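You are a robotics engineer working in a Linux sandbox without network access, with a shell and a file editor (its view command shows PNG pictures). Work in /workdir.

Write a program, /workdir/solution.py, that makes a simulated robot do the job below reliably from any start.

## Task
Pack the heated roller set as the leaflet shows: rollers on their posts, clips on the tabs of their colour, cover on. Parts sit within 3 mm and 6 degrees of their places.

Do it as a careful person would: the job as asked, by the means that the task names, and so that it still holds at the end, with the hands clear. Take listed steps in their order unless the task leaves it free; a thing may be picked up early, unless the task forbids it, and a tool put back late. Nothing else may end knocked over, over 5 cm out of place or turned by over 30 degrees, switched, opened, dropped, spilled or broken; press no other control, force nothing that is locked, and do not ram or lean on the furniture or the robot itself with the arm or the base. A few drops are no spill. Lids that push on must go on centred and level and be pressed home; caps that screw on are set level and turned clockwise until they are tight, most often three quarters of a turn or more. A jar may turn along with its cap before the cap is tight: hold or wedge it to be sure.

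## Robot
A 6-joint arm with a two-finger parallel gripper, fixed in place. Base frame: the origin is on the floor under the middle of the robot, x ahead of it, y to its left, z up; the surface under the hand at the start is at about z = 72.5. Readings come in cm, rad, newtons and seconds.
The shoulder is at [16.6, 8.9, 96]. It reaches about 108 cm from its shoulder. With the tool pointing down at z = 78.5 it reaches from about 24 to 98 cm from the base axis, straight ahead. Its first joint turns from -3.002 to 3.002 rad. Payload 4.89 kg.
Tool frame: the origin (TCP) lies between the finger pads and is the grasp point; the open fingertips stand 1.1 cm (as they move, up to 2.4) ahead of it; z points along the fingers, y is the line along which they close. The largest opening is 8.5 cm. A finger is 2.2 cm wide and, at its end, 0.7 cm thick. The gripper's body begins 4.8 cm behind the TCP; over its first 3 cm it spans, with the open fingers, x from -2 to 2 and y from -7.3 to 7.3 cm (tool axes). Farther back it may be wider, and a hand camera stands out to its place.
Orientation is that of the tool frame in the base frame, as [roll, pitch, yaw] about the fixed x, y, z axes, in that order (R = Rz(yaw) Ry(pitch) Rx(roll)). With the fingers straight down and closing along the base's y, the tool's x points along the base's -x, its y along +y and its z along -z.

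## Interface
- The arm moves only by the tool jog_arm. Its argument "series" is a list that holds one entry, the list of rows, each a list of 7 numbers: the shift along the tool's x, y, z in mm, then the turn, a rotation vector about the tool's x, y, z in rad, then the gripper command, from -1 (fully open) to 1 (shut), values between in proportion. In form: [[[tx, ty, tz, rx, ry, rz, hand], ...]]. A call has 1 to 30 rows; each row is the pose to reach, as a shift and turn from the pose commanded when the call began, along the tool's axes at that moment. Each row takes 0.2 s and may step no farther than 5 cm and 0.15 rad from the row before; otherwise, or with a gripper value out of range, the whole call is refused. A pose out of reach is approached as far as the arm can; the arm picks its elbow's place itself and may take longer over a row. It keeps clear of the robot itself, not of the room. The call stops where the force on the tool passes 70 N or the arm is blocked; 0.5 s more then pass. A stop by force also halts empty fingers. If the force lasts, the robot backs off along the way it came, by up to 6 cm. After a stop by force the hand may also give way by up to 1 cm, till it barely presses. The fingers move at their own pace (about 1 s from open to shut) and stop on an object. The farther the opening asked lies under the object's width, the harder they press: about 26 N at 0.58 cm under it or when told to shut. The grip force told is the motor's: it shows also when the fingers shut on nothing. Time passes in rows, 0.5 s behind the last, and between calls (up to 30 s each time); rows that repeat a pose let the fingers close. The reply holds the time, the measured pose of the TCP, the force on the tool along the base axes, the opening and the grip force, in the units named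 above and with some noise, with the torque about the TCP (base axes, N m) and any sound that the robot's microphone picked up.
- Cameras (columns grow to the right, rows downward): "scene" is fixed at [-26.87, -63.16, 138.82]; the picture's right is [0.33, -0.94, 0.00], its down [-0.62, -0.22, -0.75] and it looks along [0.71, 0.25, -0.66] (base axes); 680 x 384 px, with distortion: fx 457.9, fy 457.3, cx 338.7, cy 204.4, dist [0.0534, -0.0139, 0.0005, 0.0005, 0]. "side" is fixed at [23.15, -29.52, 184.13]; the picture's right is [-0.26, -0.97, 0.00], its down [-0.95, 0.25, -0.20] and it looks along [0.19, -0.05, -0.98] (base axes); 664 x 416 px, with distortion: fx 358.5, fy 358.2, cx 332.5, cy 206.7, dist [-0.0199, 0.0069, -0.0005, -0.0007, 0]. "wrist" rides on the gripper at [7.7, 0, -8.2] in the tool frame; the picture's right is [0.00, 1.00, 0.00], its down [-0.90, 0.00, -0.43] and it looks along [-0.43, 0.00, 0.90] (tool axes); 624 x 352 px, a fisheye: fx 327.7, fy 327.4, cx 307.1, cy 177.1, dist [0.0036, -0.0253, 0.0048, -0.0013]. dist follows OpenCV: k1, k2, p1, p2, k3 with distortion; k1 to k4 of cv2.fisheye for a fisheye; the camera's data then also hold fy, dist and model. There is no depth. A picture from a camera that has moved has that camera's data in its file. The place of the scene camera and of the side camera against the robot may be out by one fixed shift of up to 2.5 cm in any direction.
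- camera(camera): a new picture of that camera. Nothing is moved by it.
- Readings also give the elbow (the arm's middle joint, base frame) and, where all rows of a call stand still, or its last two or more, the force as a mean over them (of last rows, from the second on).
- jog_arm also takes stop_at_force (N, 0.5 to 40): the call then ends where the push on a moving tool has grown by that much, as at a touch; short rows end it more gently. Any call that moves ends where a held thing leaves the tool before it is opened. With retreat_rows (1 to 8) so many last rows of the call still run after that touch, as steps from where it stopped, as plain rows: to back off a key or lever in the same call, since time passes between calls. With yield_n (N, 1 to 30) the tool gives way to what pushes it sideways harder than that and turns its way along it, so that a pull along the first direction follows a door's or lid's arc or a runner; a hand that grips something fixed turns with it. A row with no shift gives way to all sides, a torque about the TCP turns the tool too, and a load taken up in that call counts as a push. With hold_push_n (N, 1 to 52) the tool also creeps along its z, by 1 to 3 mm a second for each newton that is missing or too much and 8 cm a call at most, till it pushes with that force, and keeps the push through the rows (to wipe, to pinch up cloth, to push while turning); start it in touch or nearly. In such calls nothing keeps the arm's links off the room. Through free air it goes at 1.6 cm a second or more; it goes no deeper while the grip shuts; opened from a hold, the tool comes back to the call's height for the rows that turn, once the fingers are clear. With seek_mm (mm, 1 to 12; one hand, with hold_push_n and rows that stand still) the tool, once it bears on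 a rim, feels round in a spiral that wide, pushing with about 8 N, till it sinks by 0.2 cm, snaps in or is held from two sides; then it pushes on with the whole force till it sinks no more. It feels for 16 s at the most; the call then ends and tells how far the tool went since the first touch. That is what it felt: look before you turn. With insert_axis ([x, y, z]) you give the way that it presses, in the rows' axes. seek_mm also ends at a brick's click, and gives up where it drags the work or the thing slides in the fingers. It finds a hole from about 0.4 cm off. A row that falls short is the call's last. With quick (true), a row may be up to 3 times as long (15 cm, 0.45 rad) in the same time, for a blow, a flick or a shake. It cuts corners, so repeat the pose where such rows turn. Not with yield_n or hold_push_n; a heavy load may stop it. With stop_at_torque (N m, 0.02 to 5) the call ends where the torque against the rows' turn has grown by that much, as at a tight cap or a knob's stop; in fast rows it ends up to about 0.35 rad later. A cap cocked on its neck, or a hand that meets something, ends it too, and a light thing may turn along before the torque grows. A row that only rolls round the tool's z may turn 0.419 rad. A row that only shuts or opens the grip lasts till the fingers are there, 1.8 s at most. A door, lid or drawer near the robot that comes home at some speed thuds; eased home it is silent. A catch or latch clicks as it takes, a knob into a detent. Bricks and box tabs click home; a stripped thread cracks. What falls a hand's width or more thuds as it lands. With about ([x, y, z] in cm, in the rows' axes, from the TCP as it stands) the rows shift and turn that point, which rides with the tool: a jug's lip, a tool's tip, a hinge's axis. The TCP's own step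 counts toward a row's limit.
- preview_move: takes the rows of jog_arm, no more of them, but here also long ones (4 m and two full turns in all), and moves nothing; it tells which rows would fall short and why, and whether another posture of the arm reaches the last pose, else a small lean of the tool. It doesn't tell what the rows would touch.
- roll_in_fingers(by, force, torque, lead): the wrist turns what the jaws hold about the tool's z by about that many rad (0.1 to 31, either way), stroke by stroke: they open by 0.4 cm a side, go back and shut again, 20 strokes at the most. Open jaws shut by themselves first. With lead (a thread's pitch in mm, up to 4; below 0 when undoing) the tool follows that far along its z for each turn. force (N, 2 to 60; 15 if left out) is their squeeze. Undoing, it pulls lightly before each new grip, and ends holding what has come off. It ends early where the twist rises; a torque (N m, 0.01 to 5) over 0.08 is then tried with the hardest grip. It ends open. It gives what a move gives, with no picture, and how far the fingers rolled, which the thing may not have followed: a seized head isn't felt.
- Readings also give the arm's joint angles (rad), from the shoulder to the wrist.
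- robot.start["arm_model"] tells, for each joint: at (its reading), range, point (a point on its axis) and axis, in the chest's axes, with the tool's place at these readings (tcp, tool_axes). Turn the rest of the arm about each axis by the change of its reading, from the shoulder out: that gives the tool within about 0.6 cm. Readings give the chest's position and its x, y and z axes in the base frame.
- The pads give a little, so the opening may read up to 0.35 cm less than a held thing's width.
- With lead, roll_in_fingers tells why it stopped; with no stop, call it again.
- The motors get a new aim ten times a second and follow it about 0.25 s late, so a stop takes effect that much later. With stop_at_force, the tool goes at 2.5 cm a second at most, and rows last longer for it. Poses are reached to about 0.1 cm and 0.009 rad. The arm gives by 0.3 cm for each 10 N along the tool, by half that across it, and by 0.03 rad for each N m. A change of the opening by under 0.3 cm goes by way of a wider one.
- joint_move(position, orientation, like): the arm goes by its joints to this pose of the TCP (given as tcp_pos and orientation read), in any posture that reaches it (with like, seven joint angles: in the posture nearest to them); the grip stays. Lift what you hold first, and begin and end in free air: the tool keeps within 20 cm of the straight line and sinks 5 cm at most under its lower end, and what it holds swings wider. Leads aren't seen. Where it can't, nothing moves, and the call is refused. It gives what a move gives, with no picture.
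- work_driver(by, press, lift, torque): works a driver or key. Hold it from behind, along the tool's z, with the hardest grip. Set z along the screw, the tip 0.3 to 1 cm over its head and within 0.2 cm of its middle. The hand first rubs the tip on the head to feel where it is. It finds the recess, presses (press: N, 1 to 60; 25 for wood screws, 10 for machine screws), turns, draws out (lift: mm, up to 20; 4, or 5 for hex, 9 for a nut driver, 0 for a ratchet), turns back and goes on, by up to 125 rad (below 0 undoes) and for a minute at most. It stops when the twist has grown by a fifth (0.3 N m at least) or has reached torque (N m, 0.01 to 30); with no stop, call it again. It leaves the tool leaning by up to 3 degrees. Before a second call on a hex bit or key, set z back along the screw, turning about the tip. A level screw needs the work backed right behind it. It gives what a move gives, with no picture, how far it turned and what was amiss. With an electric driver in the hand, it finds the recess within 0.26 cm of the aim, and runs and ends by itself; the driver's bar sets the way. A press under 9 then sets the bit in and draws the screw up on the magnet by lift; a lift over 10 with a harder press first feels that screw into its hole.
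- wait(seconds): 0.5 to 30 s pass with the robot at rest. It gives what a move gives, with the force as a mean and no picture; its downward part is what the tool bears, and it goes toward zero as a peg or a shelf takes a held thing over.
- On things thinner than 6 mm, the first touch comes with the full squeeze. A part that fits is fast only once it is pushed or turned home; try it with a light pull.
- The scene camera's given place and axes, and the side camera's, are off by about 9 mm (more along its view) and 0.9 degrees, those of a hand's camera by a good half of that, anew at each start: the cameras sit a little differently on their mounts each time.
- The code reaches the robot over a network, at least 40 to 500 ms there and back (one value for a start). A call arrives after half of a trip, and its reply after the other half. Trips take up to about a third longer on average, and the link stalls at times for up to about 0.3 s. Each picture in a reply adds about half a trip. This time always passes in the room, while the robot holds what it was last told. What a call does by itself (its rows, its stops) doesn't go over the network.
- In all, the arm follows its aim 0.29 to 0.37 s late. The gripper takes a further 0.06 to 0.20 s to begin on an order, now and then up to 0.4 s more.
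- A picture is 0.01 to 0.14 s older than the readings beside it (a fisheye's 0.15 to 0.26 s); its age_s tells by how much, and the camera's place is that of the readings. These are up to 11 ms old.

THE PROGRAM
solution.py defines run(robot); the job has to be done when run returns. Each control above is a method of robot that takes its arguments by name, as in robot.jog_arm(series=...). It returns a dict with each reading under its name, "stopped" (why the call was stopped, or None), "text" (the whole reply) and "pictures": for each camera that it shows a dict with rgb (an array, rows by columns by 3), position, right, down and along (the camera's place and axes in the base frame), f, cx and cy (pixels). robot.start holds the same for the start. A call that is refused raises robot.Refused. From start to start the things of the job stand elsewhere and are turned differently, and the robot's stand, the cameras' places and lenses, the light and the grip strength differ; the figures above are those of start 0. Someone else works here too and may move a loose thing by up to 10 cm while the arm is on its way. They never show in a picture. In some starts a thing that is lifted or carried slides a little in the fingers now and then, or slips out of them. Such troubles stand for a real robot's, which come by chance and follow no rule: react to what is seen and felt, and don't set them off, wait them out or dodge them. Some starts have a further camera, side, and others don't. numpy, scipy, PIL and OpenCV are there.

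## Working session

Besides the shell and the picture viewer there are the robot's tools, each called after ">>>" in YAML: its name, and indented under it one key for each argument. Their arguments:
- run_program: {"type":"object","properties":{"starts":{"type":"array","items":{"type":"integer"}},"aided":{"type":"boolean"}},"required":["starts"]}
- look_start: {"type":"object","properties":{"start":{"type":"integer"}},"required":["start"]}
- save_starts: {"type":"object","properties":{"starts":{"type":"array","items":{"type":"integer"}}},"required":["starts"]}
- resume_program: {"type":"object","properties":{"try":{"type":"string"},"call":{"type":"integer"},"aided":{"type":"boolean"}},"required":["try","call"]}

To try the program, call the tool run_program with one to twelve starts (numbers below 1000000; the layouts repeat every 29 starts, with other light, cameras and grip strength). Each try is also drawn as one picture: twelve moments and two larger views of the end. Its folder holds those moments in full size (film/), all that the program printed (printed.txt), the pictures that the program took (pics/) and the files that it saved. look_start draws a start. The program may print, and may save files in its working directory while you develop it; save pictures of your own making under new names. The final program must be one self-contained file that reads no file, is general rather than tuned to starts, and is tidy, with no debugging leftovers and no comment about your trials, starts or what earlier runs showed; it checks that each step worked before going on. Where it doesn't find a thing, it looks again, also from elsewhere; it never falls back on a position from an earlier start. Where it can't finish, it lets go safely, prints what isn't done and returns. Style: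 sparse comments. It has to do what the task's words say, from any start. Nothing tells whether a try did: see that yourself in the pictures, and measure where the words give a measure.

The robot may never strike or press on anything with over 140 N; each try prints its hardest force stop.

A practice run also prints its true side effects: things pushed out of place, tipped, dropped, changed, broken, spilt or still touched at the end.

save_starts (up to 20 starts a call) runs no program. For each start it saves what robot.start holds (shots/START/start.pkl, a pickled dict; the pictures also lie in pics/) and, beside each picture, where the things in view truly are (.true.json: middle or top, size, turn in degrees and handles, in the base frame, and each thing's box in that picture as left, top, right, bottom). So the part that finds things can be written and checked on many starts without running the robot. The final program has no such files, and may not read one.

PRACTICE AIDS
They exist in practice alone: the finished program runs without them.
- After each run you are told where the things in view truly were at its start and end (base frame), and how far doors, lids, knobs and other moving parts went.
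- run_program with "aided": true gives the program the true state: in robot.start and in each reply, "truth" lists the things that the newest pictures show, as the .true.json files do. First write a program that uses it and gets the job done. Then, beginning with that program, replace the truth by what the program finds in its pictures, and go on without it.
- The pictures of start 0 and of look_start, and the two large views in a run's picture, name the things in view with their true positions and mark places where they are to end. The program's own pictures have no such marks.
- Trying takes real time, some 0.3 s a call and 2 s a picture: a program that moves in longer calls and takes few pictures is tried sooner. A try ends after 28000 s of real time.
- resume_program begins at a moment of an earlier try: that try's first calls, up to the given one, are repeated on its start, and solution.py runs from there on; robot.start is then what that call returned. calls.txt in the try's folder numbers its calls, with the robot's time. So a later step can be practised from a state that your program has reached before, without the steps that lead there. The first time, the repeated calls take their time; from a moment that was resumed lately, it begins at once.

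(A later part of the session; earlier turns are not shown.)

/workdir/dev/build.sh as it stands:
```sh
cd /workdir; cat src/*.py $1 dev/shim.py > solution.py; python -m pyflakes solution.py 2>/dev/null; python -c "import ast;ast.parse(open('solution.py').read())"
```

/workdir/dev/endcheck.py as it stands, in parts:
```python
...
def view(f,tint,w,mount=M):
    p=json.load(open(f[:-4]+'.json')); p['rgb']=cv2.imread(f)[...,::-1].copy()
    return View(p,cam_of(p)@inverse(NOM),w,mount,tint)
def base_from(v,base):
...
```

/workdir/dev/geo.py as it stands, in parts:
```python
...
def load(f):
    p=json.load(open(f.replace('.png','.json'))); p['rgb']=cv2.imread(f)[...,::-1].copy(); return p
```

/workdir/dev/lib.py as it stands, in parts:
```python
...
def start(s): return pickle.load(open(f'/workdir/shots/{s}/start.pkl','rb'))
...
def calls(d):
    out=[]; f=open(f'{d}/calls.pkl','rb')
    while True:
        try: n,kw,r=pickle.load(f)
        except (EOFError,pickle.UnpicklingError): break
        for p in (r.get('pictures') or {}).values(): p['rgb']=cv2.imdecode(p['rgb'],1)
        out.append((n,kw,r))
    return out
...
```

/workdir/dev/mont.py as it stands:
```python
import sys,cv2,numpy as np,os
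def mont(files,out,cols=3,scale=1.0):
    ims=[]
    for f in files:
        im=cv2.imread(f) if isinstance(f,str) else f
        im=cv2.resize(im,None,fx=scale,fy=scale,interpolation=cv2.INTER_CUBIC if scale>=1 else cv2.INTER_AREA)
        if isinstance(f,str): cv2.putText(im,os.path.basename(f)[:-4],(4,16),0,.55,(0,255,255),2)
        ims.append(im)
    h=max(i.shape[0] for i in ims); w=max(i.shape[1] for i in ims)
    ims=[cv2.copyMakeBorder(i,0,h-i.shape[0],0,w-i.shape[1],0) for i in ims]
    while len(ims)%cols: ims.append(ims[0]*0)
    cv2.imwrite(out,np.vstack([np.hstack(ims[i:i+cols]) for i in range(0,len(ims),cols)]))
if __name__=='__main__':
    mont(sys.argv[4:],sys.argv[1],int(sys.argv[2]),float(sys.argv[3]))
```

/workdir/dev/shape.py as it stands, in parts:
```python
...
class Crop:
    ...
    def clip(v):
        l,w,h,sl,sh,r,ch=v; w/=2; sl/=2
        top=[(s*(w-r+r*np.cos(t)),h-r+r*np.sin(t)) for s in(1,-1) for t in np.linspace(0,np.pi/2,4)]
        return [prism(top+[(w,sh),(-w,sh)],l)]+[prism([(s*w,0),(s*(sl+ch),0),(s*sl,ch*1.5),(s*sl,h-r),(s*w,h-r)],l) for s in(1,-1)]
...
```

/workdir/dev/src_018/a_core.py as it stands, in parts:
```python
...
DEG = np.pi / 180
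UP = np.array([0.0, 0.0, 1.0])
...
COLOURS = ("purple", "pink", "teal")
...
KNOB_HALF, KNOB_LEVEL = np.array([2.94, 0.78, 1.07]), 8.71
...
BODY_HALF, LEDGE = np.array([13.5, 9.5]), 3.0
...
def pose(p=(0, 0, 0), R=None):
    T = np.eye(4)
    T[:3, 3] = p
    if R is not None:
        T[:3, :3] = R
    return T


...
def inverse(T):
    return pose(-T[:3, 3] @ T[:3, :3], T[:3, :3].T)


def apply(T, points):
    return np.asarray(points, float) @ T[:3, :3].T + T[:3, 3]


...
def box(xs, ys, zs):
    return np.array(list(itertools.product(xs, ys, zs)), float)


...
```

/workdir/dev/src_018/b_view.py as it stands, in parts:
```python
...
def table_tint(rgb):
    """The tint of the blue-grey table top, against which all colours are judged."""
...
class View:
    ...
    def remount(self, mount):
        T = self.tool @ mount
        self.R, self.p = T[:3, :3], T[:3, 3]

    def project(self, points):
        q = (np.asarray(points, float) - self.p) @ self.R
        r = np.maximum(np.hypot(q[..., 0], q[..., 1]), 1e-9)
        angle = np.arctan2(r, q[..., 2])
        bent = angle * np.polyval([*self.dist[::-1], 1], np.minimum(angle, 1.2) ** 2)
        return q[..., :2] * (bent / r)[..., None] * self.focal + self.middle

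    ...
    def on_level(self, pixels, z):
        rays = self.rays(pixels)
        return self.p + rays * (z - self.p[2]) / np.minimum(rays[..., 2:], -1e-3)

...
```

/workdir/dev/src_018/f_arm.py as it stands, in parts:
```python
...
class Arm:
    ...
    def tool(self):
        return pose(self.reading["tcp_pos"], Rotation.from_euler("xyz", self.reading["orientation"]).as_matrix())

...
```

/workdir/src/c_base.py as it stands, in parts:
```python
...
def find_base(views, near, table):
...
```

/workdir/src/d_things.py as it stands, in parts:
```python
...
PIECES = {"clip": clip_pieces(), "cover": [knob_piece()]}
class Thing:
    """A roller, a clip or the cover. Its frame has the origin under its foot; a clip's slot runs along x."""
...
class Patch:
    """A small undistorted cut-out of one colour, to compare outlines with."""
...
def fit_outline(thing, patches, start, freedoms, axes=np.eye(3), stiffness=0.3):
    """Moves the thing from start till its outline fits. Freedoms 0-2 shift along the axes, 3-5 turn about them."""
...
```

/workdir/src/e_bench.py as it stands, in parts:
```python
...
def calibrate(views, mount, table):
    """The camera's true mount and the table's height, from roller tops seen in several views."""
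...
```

View /workdir/view/a.png

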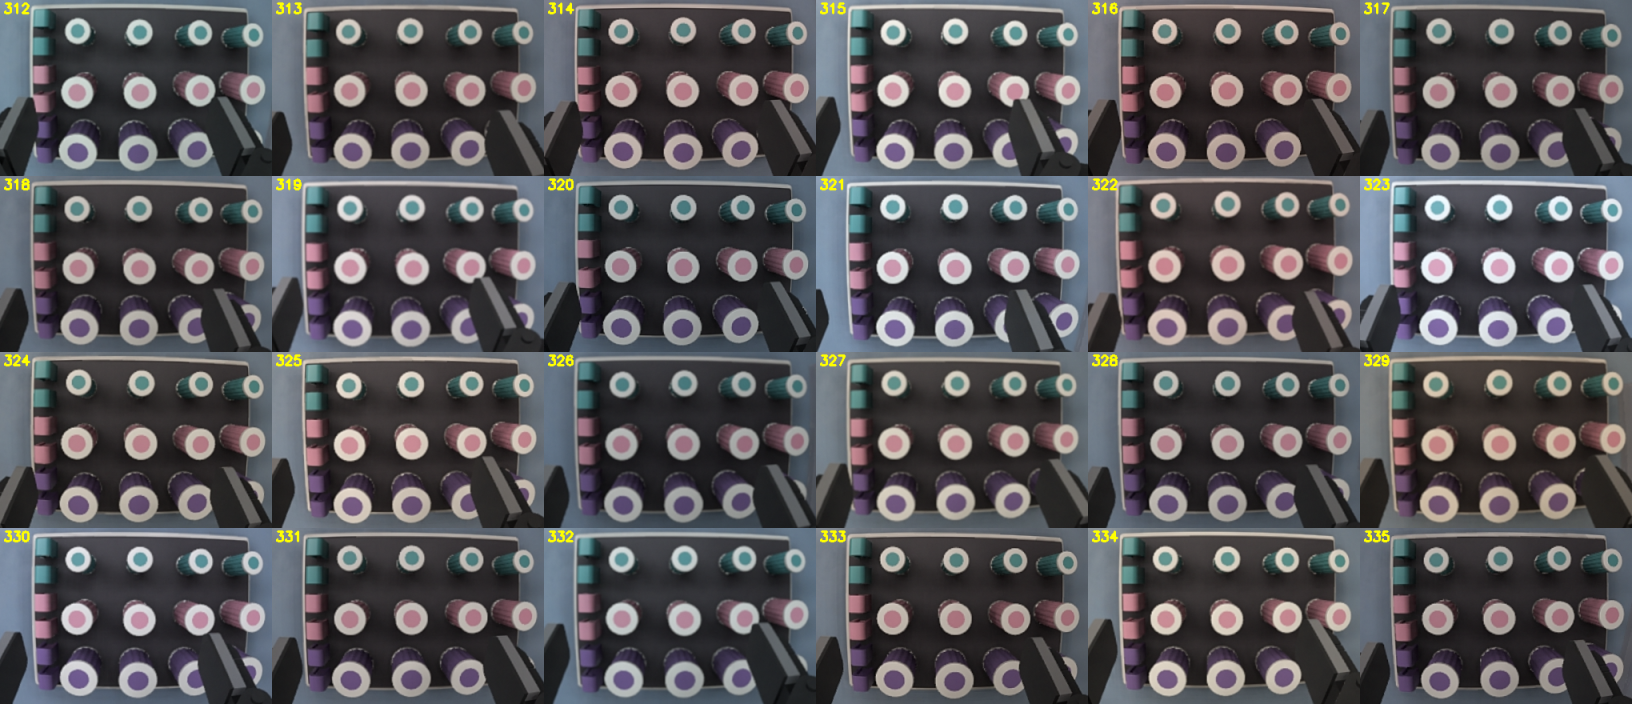

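```bash
cd /workdir; python - <<'EOF'
import glob,re
for d in sorted(glob.glob('/workdir/runs/020_*')):
    s=''.join('c' if 'camera' in l else 'j' for l in open(d+'/calls.txt'))
    t=''.join(str(len(x)) for x in s.split('c'))
    print(d[-3:],re.sub('[34][34]1','.',t[10:]))
EOF
```

```text
324 1........11..........1111.
325 .1....411..4111..1111126211162.........111113451
326 .....62...11.......11...111.
327 41.21..342..3131.11...11...11....111.
328 .411.1..62.62.3131.11......11....111.
329 .....62...1121.....3131....111.
330 ...531.62.........11....1111.
331 ......1............111.
332 11........11.411124111172411111.........11111.
333 ........3131.....4141..4133211172.111.
334 11....1.41111...11..........11111.
335 ........11..........111.
```

```bash
cd /workdir; cat > dev/incid.py <<'EOF'
import glob,json,sys,numpy as np,cv2
from mont import mont
ims=[]
for d in sys.argv[1:]:
    L=[l.split() for l in open(d+'/calls.txt')]
    groups=[];g=[];t0=0
    for l in L:
        t=float(l[1])
        if l[3]=='camera': groups.append(g); g=[]
        else: g.append(round(t-t0,1))
        t0=t
    F=sorted(glob.glob(d+'/pics/*_wrist.json'))[1:]
    assert len(F)==len(groups)
    J=[json.load(open(f)) for f in F]
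    for i in range(10,len(F)):
        a,b=J[i-1],J[i]; dp=np.subtract(b['position'],a['position']); same=np.dot(a['right'],b['right'])>0.97 and np.linalg.norm(dp[:2])<3
        if len(groups[i])>=3 and b['position'][2]>72.5+27 and b['along'][2]<-0.93:
            print(d[-3:],F[i][-14:-11],'search after',groups[i])
            for k in (i-1,i):
                im=cv2.resize(cv2.imread(F[k][:-5]+'.png'),None,fx=.45,fy=.45,interpolation=cv2.INTER_AREA); cv2.putText(im,d[-3:]+' '+F[k][-14:-11],(4,16),0,.55,(0,255,255),2); ims.append(im)
        elif len(groups[i])>=2 and same and 3<dp[2]<5.5: print(d[-3:],F[i][-14:-11],'missed grasp',groups[i])
mont(ims,'/workdir/view/a.png',6,1.0)
EOF
cd dev; python incid.py ../runs/019_* ../runs/020_*
```

```text
312 035 missed grasp [4.4, 1.6, 1.5, 1.7]
312 045 search after [4.8, 1.3, 3.1, 3.7]
312 145 search after [4.5, 1.5, 5.8, 5.8]
316 115 search after [3.8, 1.6, 3.1, 4.0]
317 233 search after [3.5, 1.3, 3.0, 4.0]
318 225 search after [3.5, 1.6, 4.4, 4.1]
319 061 missed grasp [4.5, 1.5, 1.5, 1.7]
320 153 search after [3.5, 1.3, 3.7, 4.8]
323 050 search after [4.4, 1.6, 2.2, 4.4]
325 101 missed grasp [4.7, 1.6, 1.6, 1.9]
325 136 search after [3.5, 1.6, 2.8, 6.6]
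327 035 missed grasp [4.4, 1.5, 1.3, 1.8]
327 056 missed grasp [4.5, 1.7]
328 048 missed grasp [4.3, 1.5, 1.5, 1.8]
332 157 search after [3.6, 2.1, 2.5, 4.8]
332 173 search after [5.4, 2.3, 6.1, 3.2]
332 200 search after [3.7, 2.1, 3.2, 5.5]
333 205 search after [3.4, 1.4, 2.7, 4.9]
333 213 search after [3.5, 1.3, 2.7, 4.3]
333 242 search after [3.4, 1.4, 3.7, 4.8]
334 106 missed grasp [4.4, 1.6, 1.6, 1.7]
```

View /workdir/view/a.png

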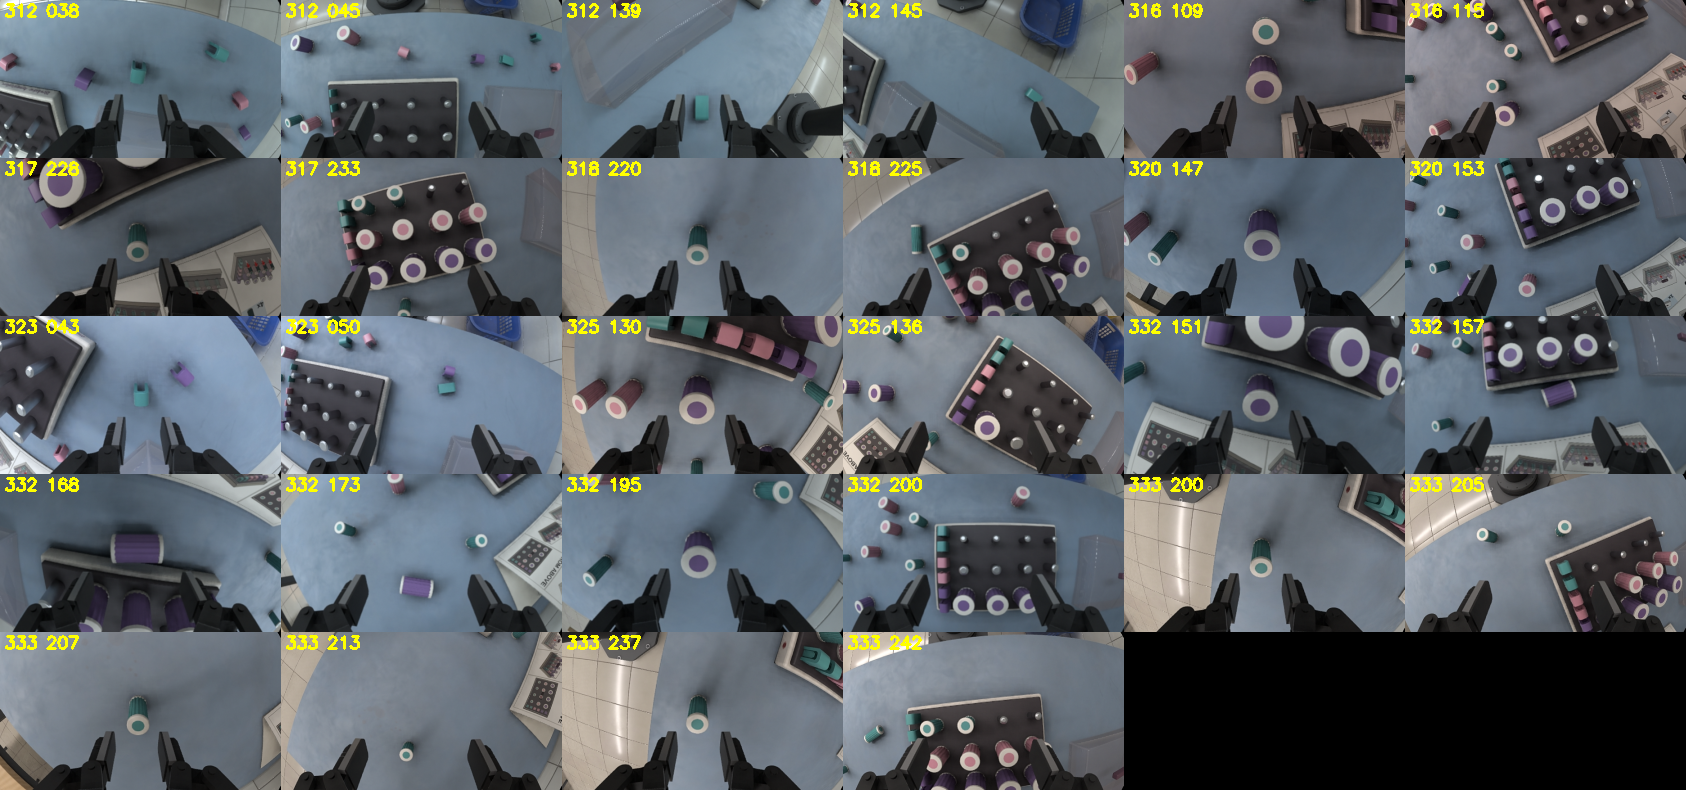

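```bash
cd /workdir; python - <<'EOF'
import sys,glob,cv2; sys.path.insert(0,'dev')
from mont import mont
ims=[]
for d,n in (('019_start319','061'),('020_start325','101'),('020_start327','035'),('020_start327','056'),('020_start328','048'),('020_start334','106')):
    F=sorted(glob.glob(f'runs/{d}/pics/*_wrist.png')); i=[k for k,f in enumerate(F) if f.endswith(n+'_wrist.png')][0]
    for k in (i-1,i,i+1):
        im=cv2.resize(cv2.imread(F[k]),None,fx=.45,fy=.45,interpolation=cv2.INTER_AREA); cv2.putText(im,d[-3:]+' '+F[k][-13:-10],(4,16),0,.55,(0,255,255),2); ims.append(im)
mont(ims,'view/a.png',6,1.0)
EOF
tail -14 runs/020_start325/calls.txt | tr '\n' ';'
```

```text
277 715.8 s jog_arm;278 716.1 s camera;279 722.1 s jog_arm;280 729.6 s jog_arm;281 731.2 s jog_arm;282 733.4 s jog_arm;283 733.6 s camera;284 739.9 s jog_arm;285 757.3 s jog_arm;286 758.5 s jog_arm;287 760.3 s jog_arm;288 761.7 s jog_arm;289 762.0 s camera;290 763.6 s jog_arm;
```

View /workdir/view/a.png

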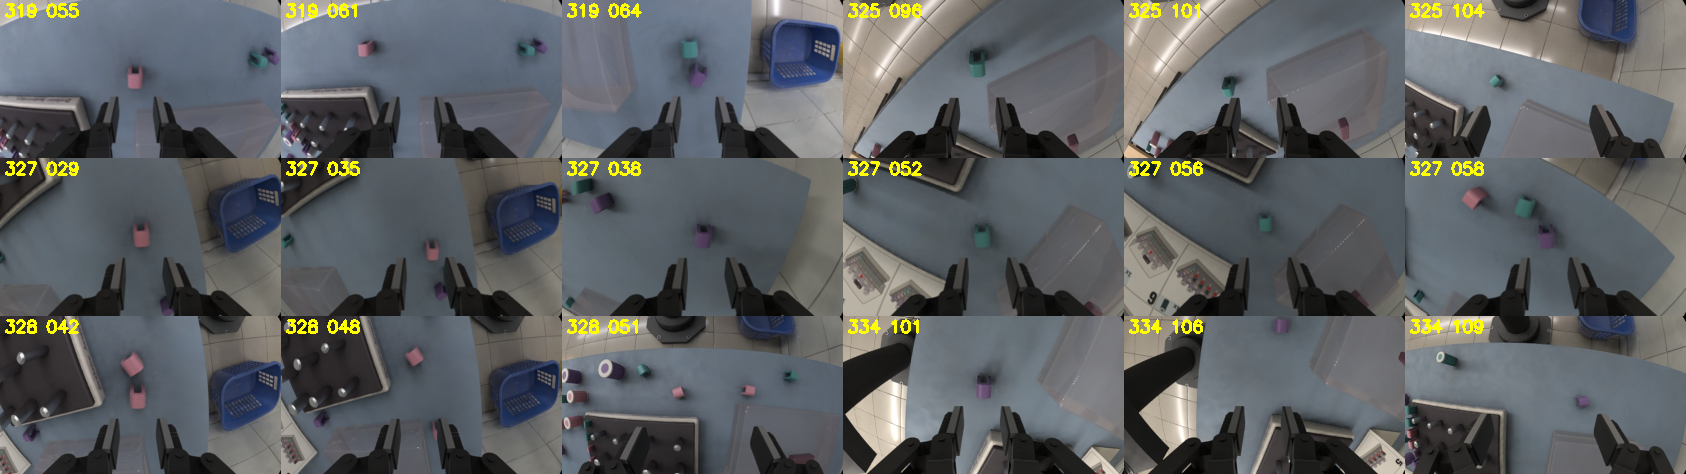

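```bash
cd /workdir; cp solution.py dev/solution_clean_020.py; python - <<'EOF'
L=[l.split() for l in open('/workdir/runs/020_start327/calls.txt')]
print([' '.join(l) for l in L[40:52]])
EOF
cat > solution.py <<'EOF'
def run(robot):
    print(robot.start["text"][:900])
EOF
cat > dev/coverz.py <<'EOF'
exec(open('/workdir/dev/endcheck.py').read().split('def one')[0])
def one(d):
    F=sorted(glob.glob(d+'/pics/*_wrist.png')); tint=table_tint(cv2.imread(F[1])[...,::-1].copy())
    V0=[view(f,tint,8.5) for f in F[1:10]]
    m,z,_=calibrate(V0,M,72.5)
    for v in V0: v.remount(m)
    base=find_base(V0,V0[0].on_level(V0[0].middle,72.5),z)
    v=view(F[-1],tint,2.4,m)
    for k in COLOURS: v.colour[k]=np.ones_like(v.light)
    b,n,res=max((base_from(v,base@pose(s)) for s in box((0,.5,-.5),(0,.5,-.5),[0])),key=lambda b:b[1]-b[2])
    v=view(F[-1],tint,2.4,m); cov=Thing('cover','pink'); P=b@pose(UP*LEDGE)
    sc,T=fit_outline(cov,[Patch(v,'pink',apply(P,UP*KNOB_LEVEL),4.1)],P,(0,1,2,5)); off=inverse(P)@T
    return f'{d[-3:]} z {off[2,3]:.2f} xy {np.linalg.norm(off[:2,3]):.2f} tool z {v.tool[2,3]-72.5-6.5:.2f} lean {np.arccos(-v.tool[2,2])/DEG:.0f}'
import multiprocessing as mp
with mp.Pool(4) as p: print('\n'.join(p.map(one,sys.argv[1:])))
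EOF
cd dev; python coverz.py ../runs/019_* ../runs/020_* | paste - - 
```

```text
['41 112.7 s jog_arm', '42 112.8 s camera', '43 117.9 s jog_arm', '44 118.0 s camera', '45 122.5 s jog_arm', '46 123.8 s jog_arm', '47 128.8 s jog_arm', '48 128.9 s camera', '49 134.2 s jog_arm', '50 135.4 s jog_arm', '51 136.5 s jog_arm', '52 138.2 s jog_arm']
312 z 1.11 xy 0.54 tool z 13.38 lean 0	313 z 0.05 xy 0.07 tool z 13.45 lean 0
314 z 1.20 xy 0.60 tool z 13.55 lean 0	315 z 0.02 xy 0.03 tool z 13.51 lean 0
316 z 0.15 xy 0.03 tool z 13.44 lean 0	317 z 0.10 xy 0.04 tool z 13.47 lean 0
318 z 1.11 xy 0.66 tool z 13.74 lean 0	319 z 1.15 xy 0.57 tool z 13.64 lean 0
320 z 1.20 xy 0.66 tool z 13.62 lean 0	321 z 1.03 xy 1.07 tool z 13.78 lean 14
322 z 0.02 xy 0.10 tool z 13.82 lean 0	323 z 0.02 xy 0.08 tool z 13.57 lean 0
324 z 0.08 xy 0.07 tool z 13.84 lean 7	325 z 0.02 xy 0.12 tool z 13.65 lean 0
326 z 0.00 xy 0.08 tool z 13.66 lean 0	327 z 0.96 xy 0.49 tool z 13.79 lean 0
328 z 1.08 xy 0.61 tool z 13.51 lean 0	329 z 0.97 xy 0.40 tool z 13.55 lean 0
330 z 1.12 xy 0.56 tool z 13.43 lean 0	331 z 1.06 xy 0.53 tool z 13.59 lean 0
332 z 1.08 xy 0.46 tool z 13.46 lean 0	333 z 1.01 xy 0.44 tool z 13.64 lean 0
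334 z -0.07 xy 0.21 tool z 13.62 lean 0	335 z 1.12 xy 0.70 tool z 13.52 lean 0
```

```bash
cd /workdir; cat > dev/coverz2.py <<'EOF'
exec(open('/workdir/dev/endcheck.py').read().split('def one')[0])
ims=[]
for d in sys.argv[1:]:
    F=sorted(glob.glob(d+'/pics/*_wrist.png')); tint=table_tint(cv2.imread(F[1])[...,::-1].copy())
    V0=[view(f,tint,8.5) for f in F[1:10]]
    m,z,_=calibrate(V0,M,72.5)
    for v in V0: v.remount(m)
    base=find_base(V0,V0[0].on_level(V0[0].middle,72.5),z)
    v=view(F[-1],tint,2.4,m); P=base@pose(UP*LEDGE); k=3
    im=cv2.resize(v.rgb[...,::-1],None,fx=k,fy=k,interpolation=cv2.INTER_CUBIC); im=np.clip(im*1.5,0,255).astype('u1')
    mask=cv2.cvtColor(cv2.resize((v.colour['pink']*255).astype('u1'),None,fx=k,fy=k),cv2.COLOR_GRAY2BGR)
    u=(v.project(apply(P,UP*KNOB_LEVEL))*k).astype(int)
    for a in (im,mask):
        for dz,col in ((0,(0,255,0)),):
            h=cv2.convexHull(np.round((v.project(apply(P,PIECES['cover'][0]+UP*dz))*k+1)*8).astype('i4')); cv2.polylines(a,[h],True,col,1,cv2.LINE_AA,3)
        c=a[u[1]-260:u[1]+220,u[0]-130:u[0]+130].copy(); cv2.putText(c,d[-3:],(4,16),0,.55,(0,255,255),2); ims.append(c)
mont(ims,'/workdir/view/a.png',6,1.0)
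EOF
cd dev; python coverz2.py ../runs/019_start314 ../runs/020_start335 ../runs/020_start325
```

```text
(no output)
```

View /workdir/view/a.png

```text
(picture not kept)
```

```bash
cd /workdir; python - <<'EOF'
import glob
L=[l.split() for l in open('/workdir/runs/020_start327/calls.txt')]
cams=[l[0] for l in L if l[3]=='camera']
F=sorted(glob.glob('runs/020_start327/pics/*_wrist.png'))[1:]
i=[k for k,f in enumerate(F) if '056_' in f][0]
n=int(cams[i]); print([' '.join(l) for l in L[n-5:n+1]])
EOF
```

```text
['38 106.4 s jog_arm', '39 106.5 s camera', '40 111.0 s jog_arm', '41 112.7 s jog_arm', '42 112.8 s camera', '43 117.9 s jog_arm']
```

>>> resume_program:
  try: "020_start327"
  call: 40

```text
start 327: the program ran to its end; ended at 110 s after 0 calls; force stops 0; side effects: none; picture: runs/021_start327/film.png
truly, at the start (base frame, cm): large roller middle [28.4, -51.8, 75.5], turned 154.0 degrees; large roller middle [22.4, -77.9, 75.5], turned -155.0 degrees; large roller middle [11.2, -55.4, 75.5], turned 49.0 degrees; large roller middle [29.6, -41.1, 75.5], turned 119.0 degrees; medium roller middle [35.0, -69.7, 75.5], turned 37.0 degrees; medium roller middle [19.3, -40.4, 75.5], turned 85.0 degrees; medium roller middle [25.7, -61.5, 75.5], turned 24.0 degrees; medium roller middle [4.4, -67.8, 75.5], turned -130.0 degrees; small roller middle [33.5, -61.9, 75.5], turned -32.0 degrees; small roller middle [55.1, -54.5, 75.5], turned -99.0 degrees; small roller middle [8.0, -59.3, 75.5], turned -79.0 degrees; small roller middle [31.6, -57.2, 75.5], turned 123.0 degrees; roller clip middle [76.6, 5.3, 74.2], turned 48.0 degrees; roller clip middle [64.7, -2.6, 74.2], turned -104.0 degrees; roller clip middle [24.1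, -42.5, 74.2], turned -166.0 degrees; roller clip middle [53.7, -13.0, 74.2], turned 118.0 degrees
truly, at the end (base frame, cm): large roller middle [28.4, -51.8, 75.5], turned 154.0 degrees; large roller middle [22.4, -77.9, 75.5], turned -155.0 degrees; large roller middle [11.2, -55.4, 75.5], turned 49.0 degrees; large roller middle [29.6, -41.1, 75.5], turned 119.0 degrees; medium roller middle [35.0, -69.7, 75.5], turned 37.0 degrees; medium roller middle [19.3, -40.4, 75.5], turned 85.0 degrees; medium roller middle [25.7, -61.5, 75.5], turned 24.0 degrees; medium roller middle [4.4, -67.8, 75.5], turned -130.0 degrees; small roller middle [33.5, -61.9, 75.5], turned -32.0 degrees; small roller middle [55.1, -54.5, 75.5], turned -99.0 degrees; small roller middle [8.0, -59.3, 75.5], turned -79.0 degrees; small roller middle [31.6, -57.2, 75.5], turned 123.0 degrees; roller clip middle [45.9, -54.1, 78.0], turned 45.0 degrees; roller clip middle [64.7, -2.6, 74.2], turned -104.0 degrees; roller clip middle [24.1, -42.5, 74.2], turned -166.0 degrees; roller clip middle [57.2, -9.2, 74.2], turned 118.0 degrees
time_s: 110.3
tcp_pos: [70.51, -38.15, 75.6]
orientation: [-3.14, 0.002, 2.873]
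contact_force: [0.3, 0.6, 0.5]
moment: [0.01, 0.01, 0.01]
gripper_width: 3.2
grasp_force: 0.1
joint angles: [-0.714, 0.867, 0.0, 1.351, 2.222, 1.573, -0.443]
elbow: [31.13, -20.91, 123.42]
joints allow a turn about the tool's z of: [3.491, -2.618]
chest position: [0.01, 0.02, 95.99]
chest axes: [[1.0, 0.0, 0.0], [0.0, 1.0, 0.0], [0.0, 0.0, 1.0]]
```

```bash
cd /workdir; sh dev/build.sh; cat dev/ev2.sh
```

```text
for d in "$@"; do echo -n "== $(basename $d): $(cat $d/printed.txt | head -c 200 | tr '\n' ' ')"; grep -E "SETUP|BASE MOVED|RECHECK|SLID|SLIPPED|MISSED|SEEK|NOT SEATED|BLOCKED|AUDIT|stopped|no route|FELL|place .* False| lost |settle False" $d/log.txt | awk '{$2="";$3="";print}' | sed -E 's/\[.*//; s/  +/ /g; s/ False .*/ stage/; s/ a / /; s/stopped: stopped in row [0-9]*: //' | cut -c1-50 | tr '\n' ';'; echo; grep -E "sits the cover" $d/log.txt | tail -1 | cut -c14-; done
```

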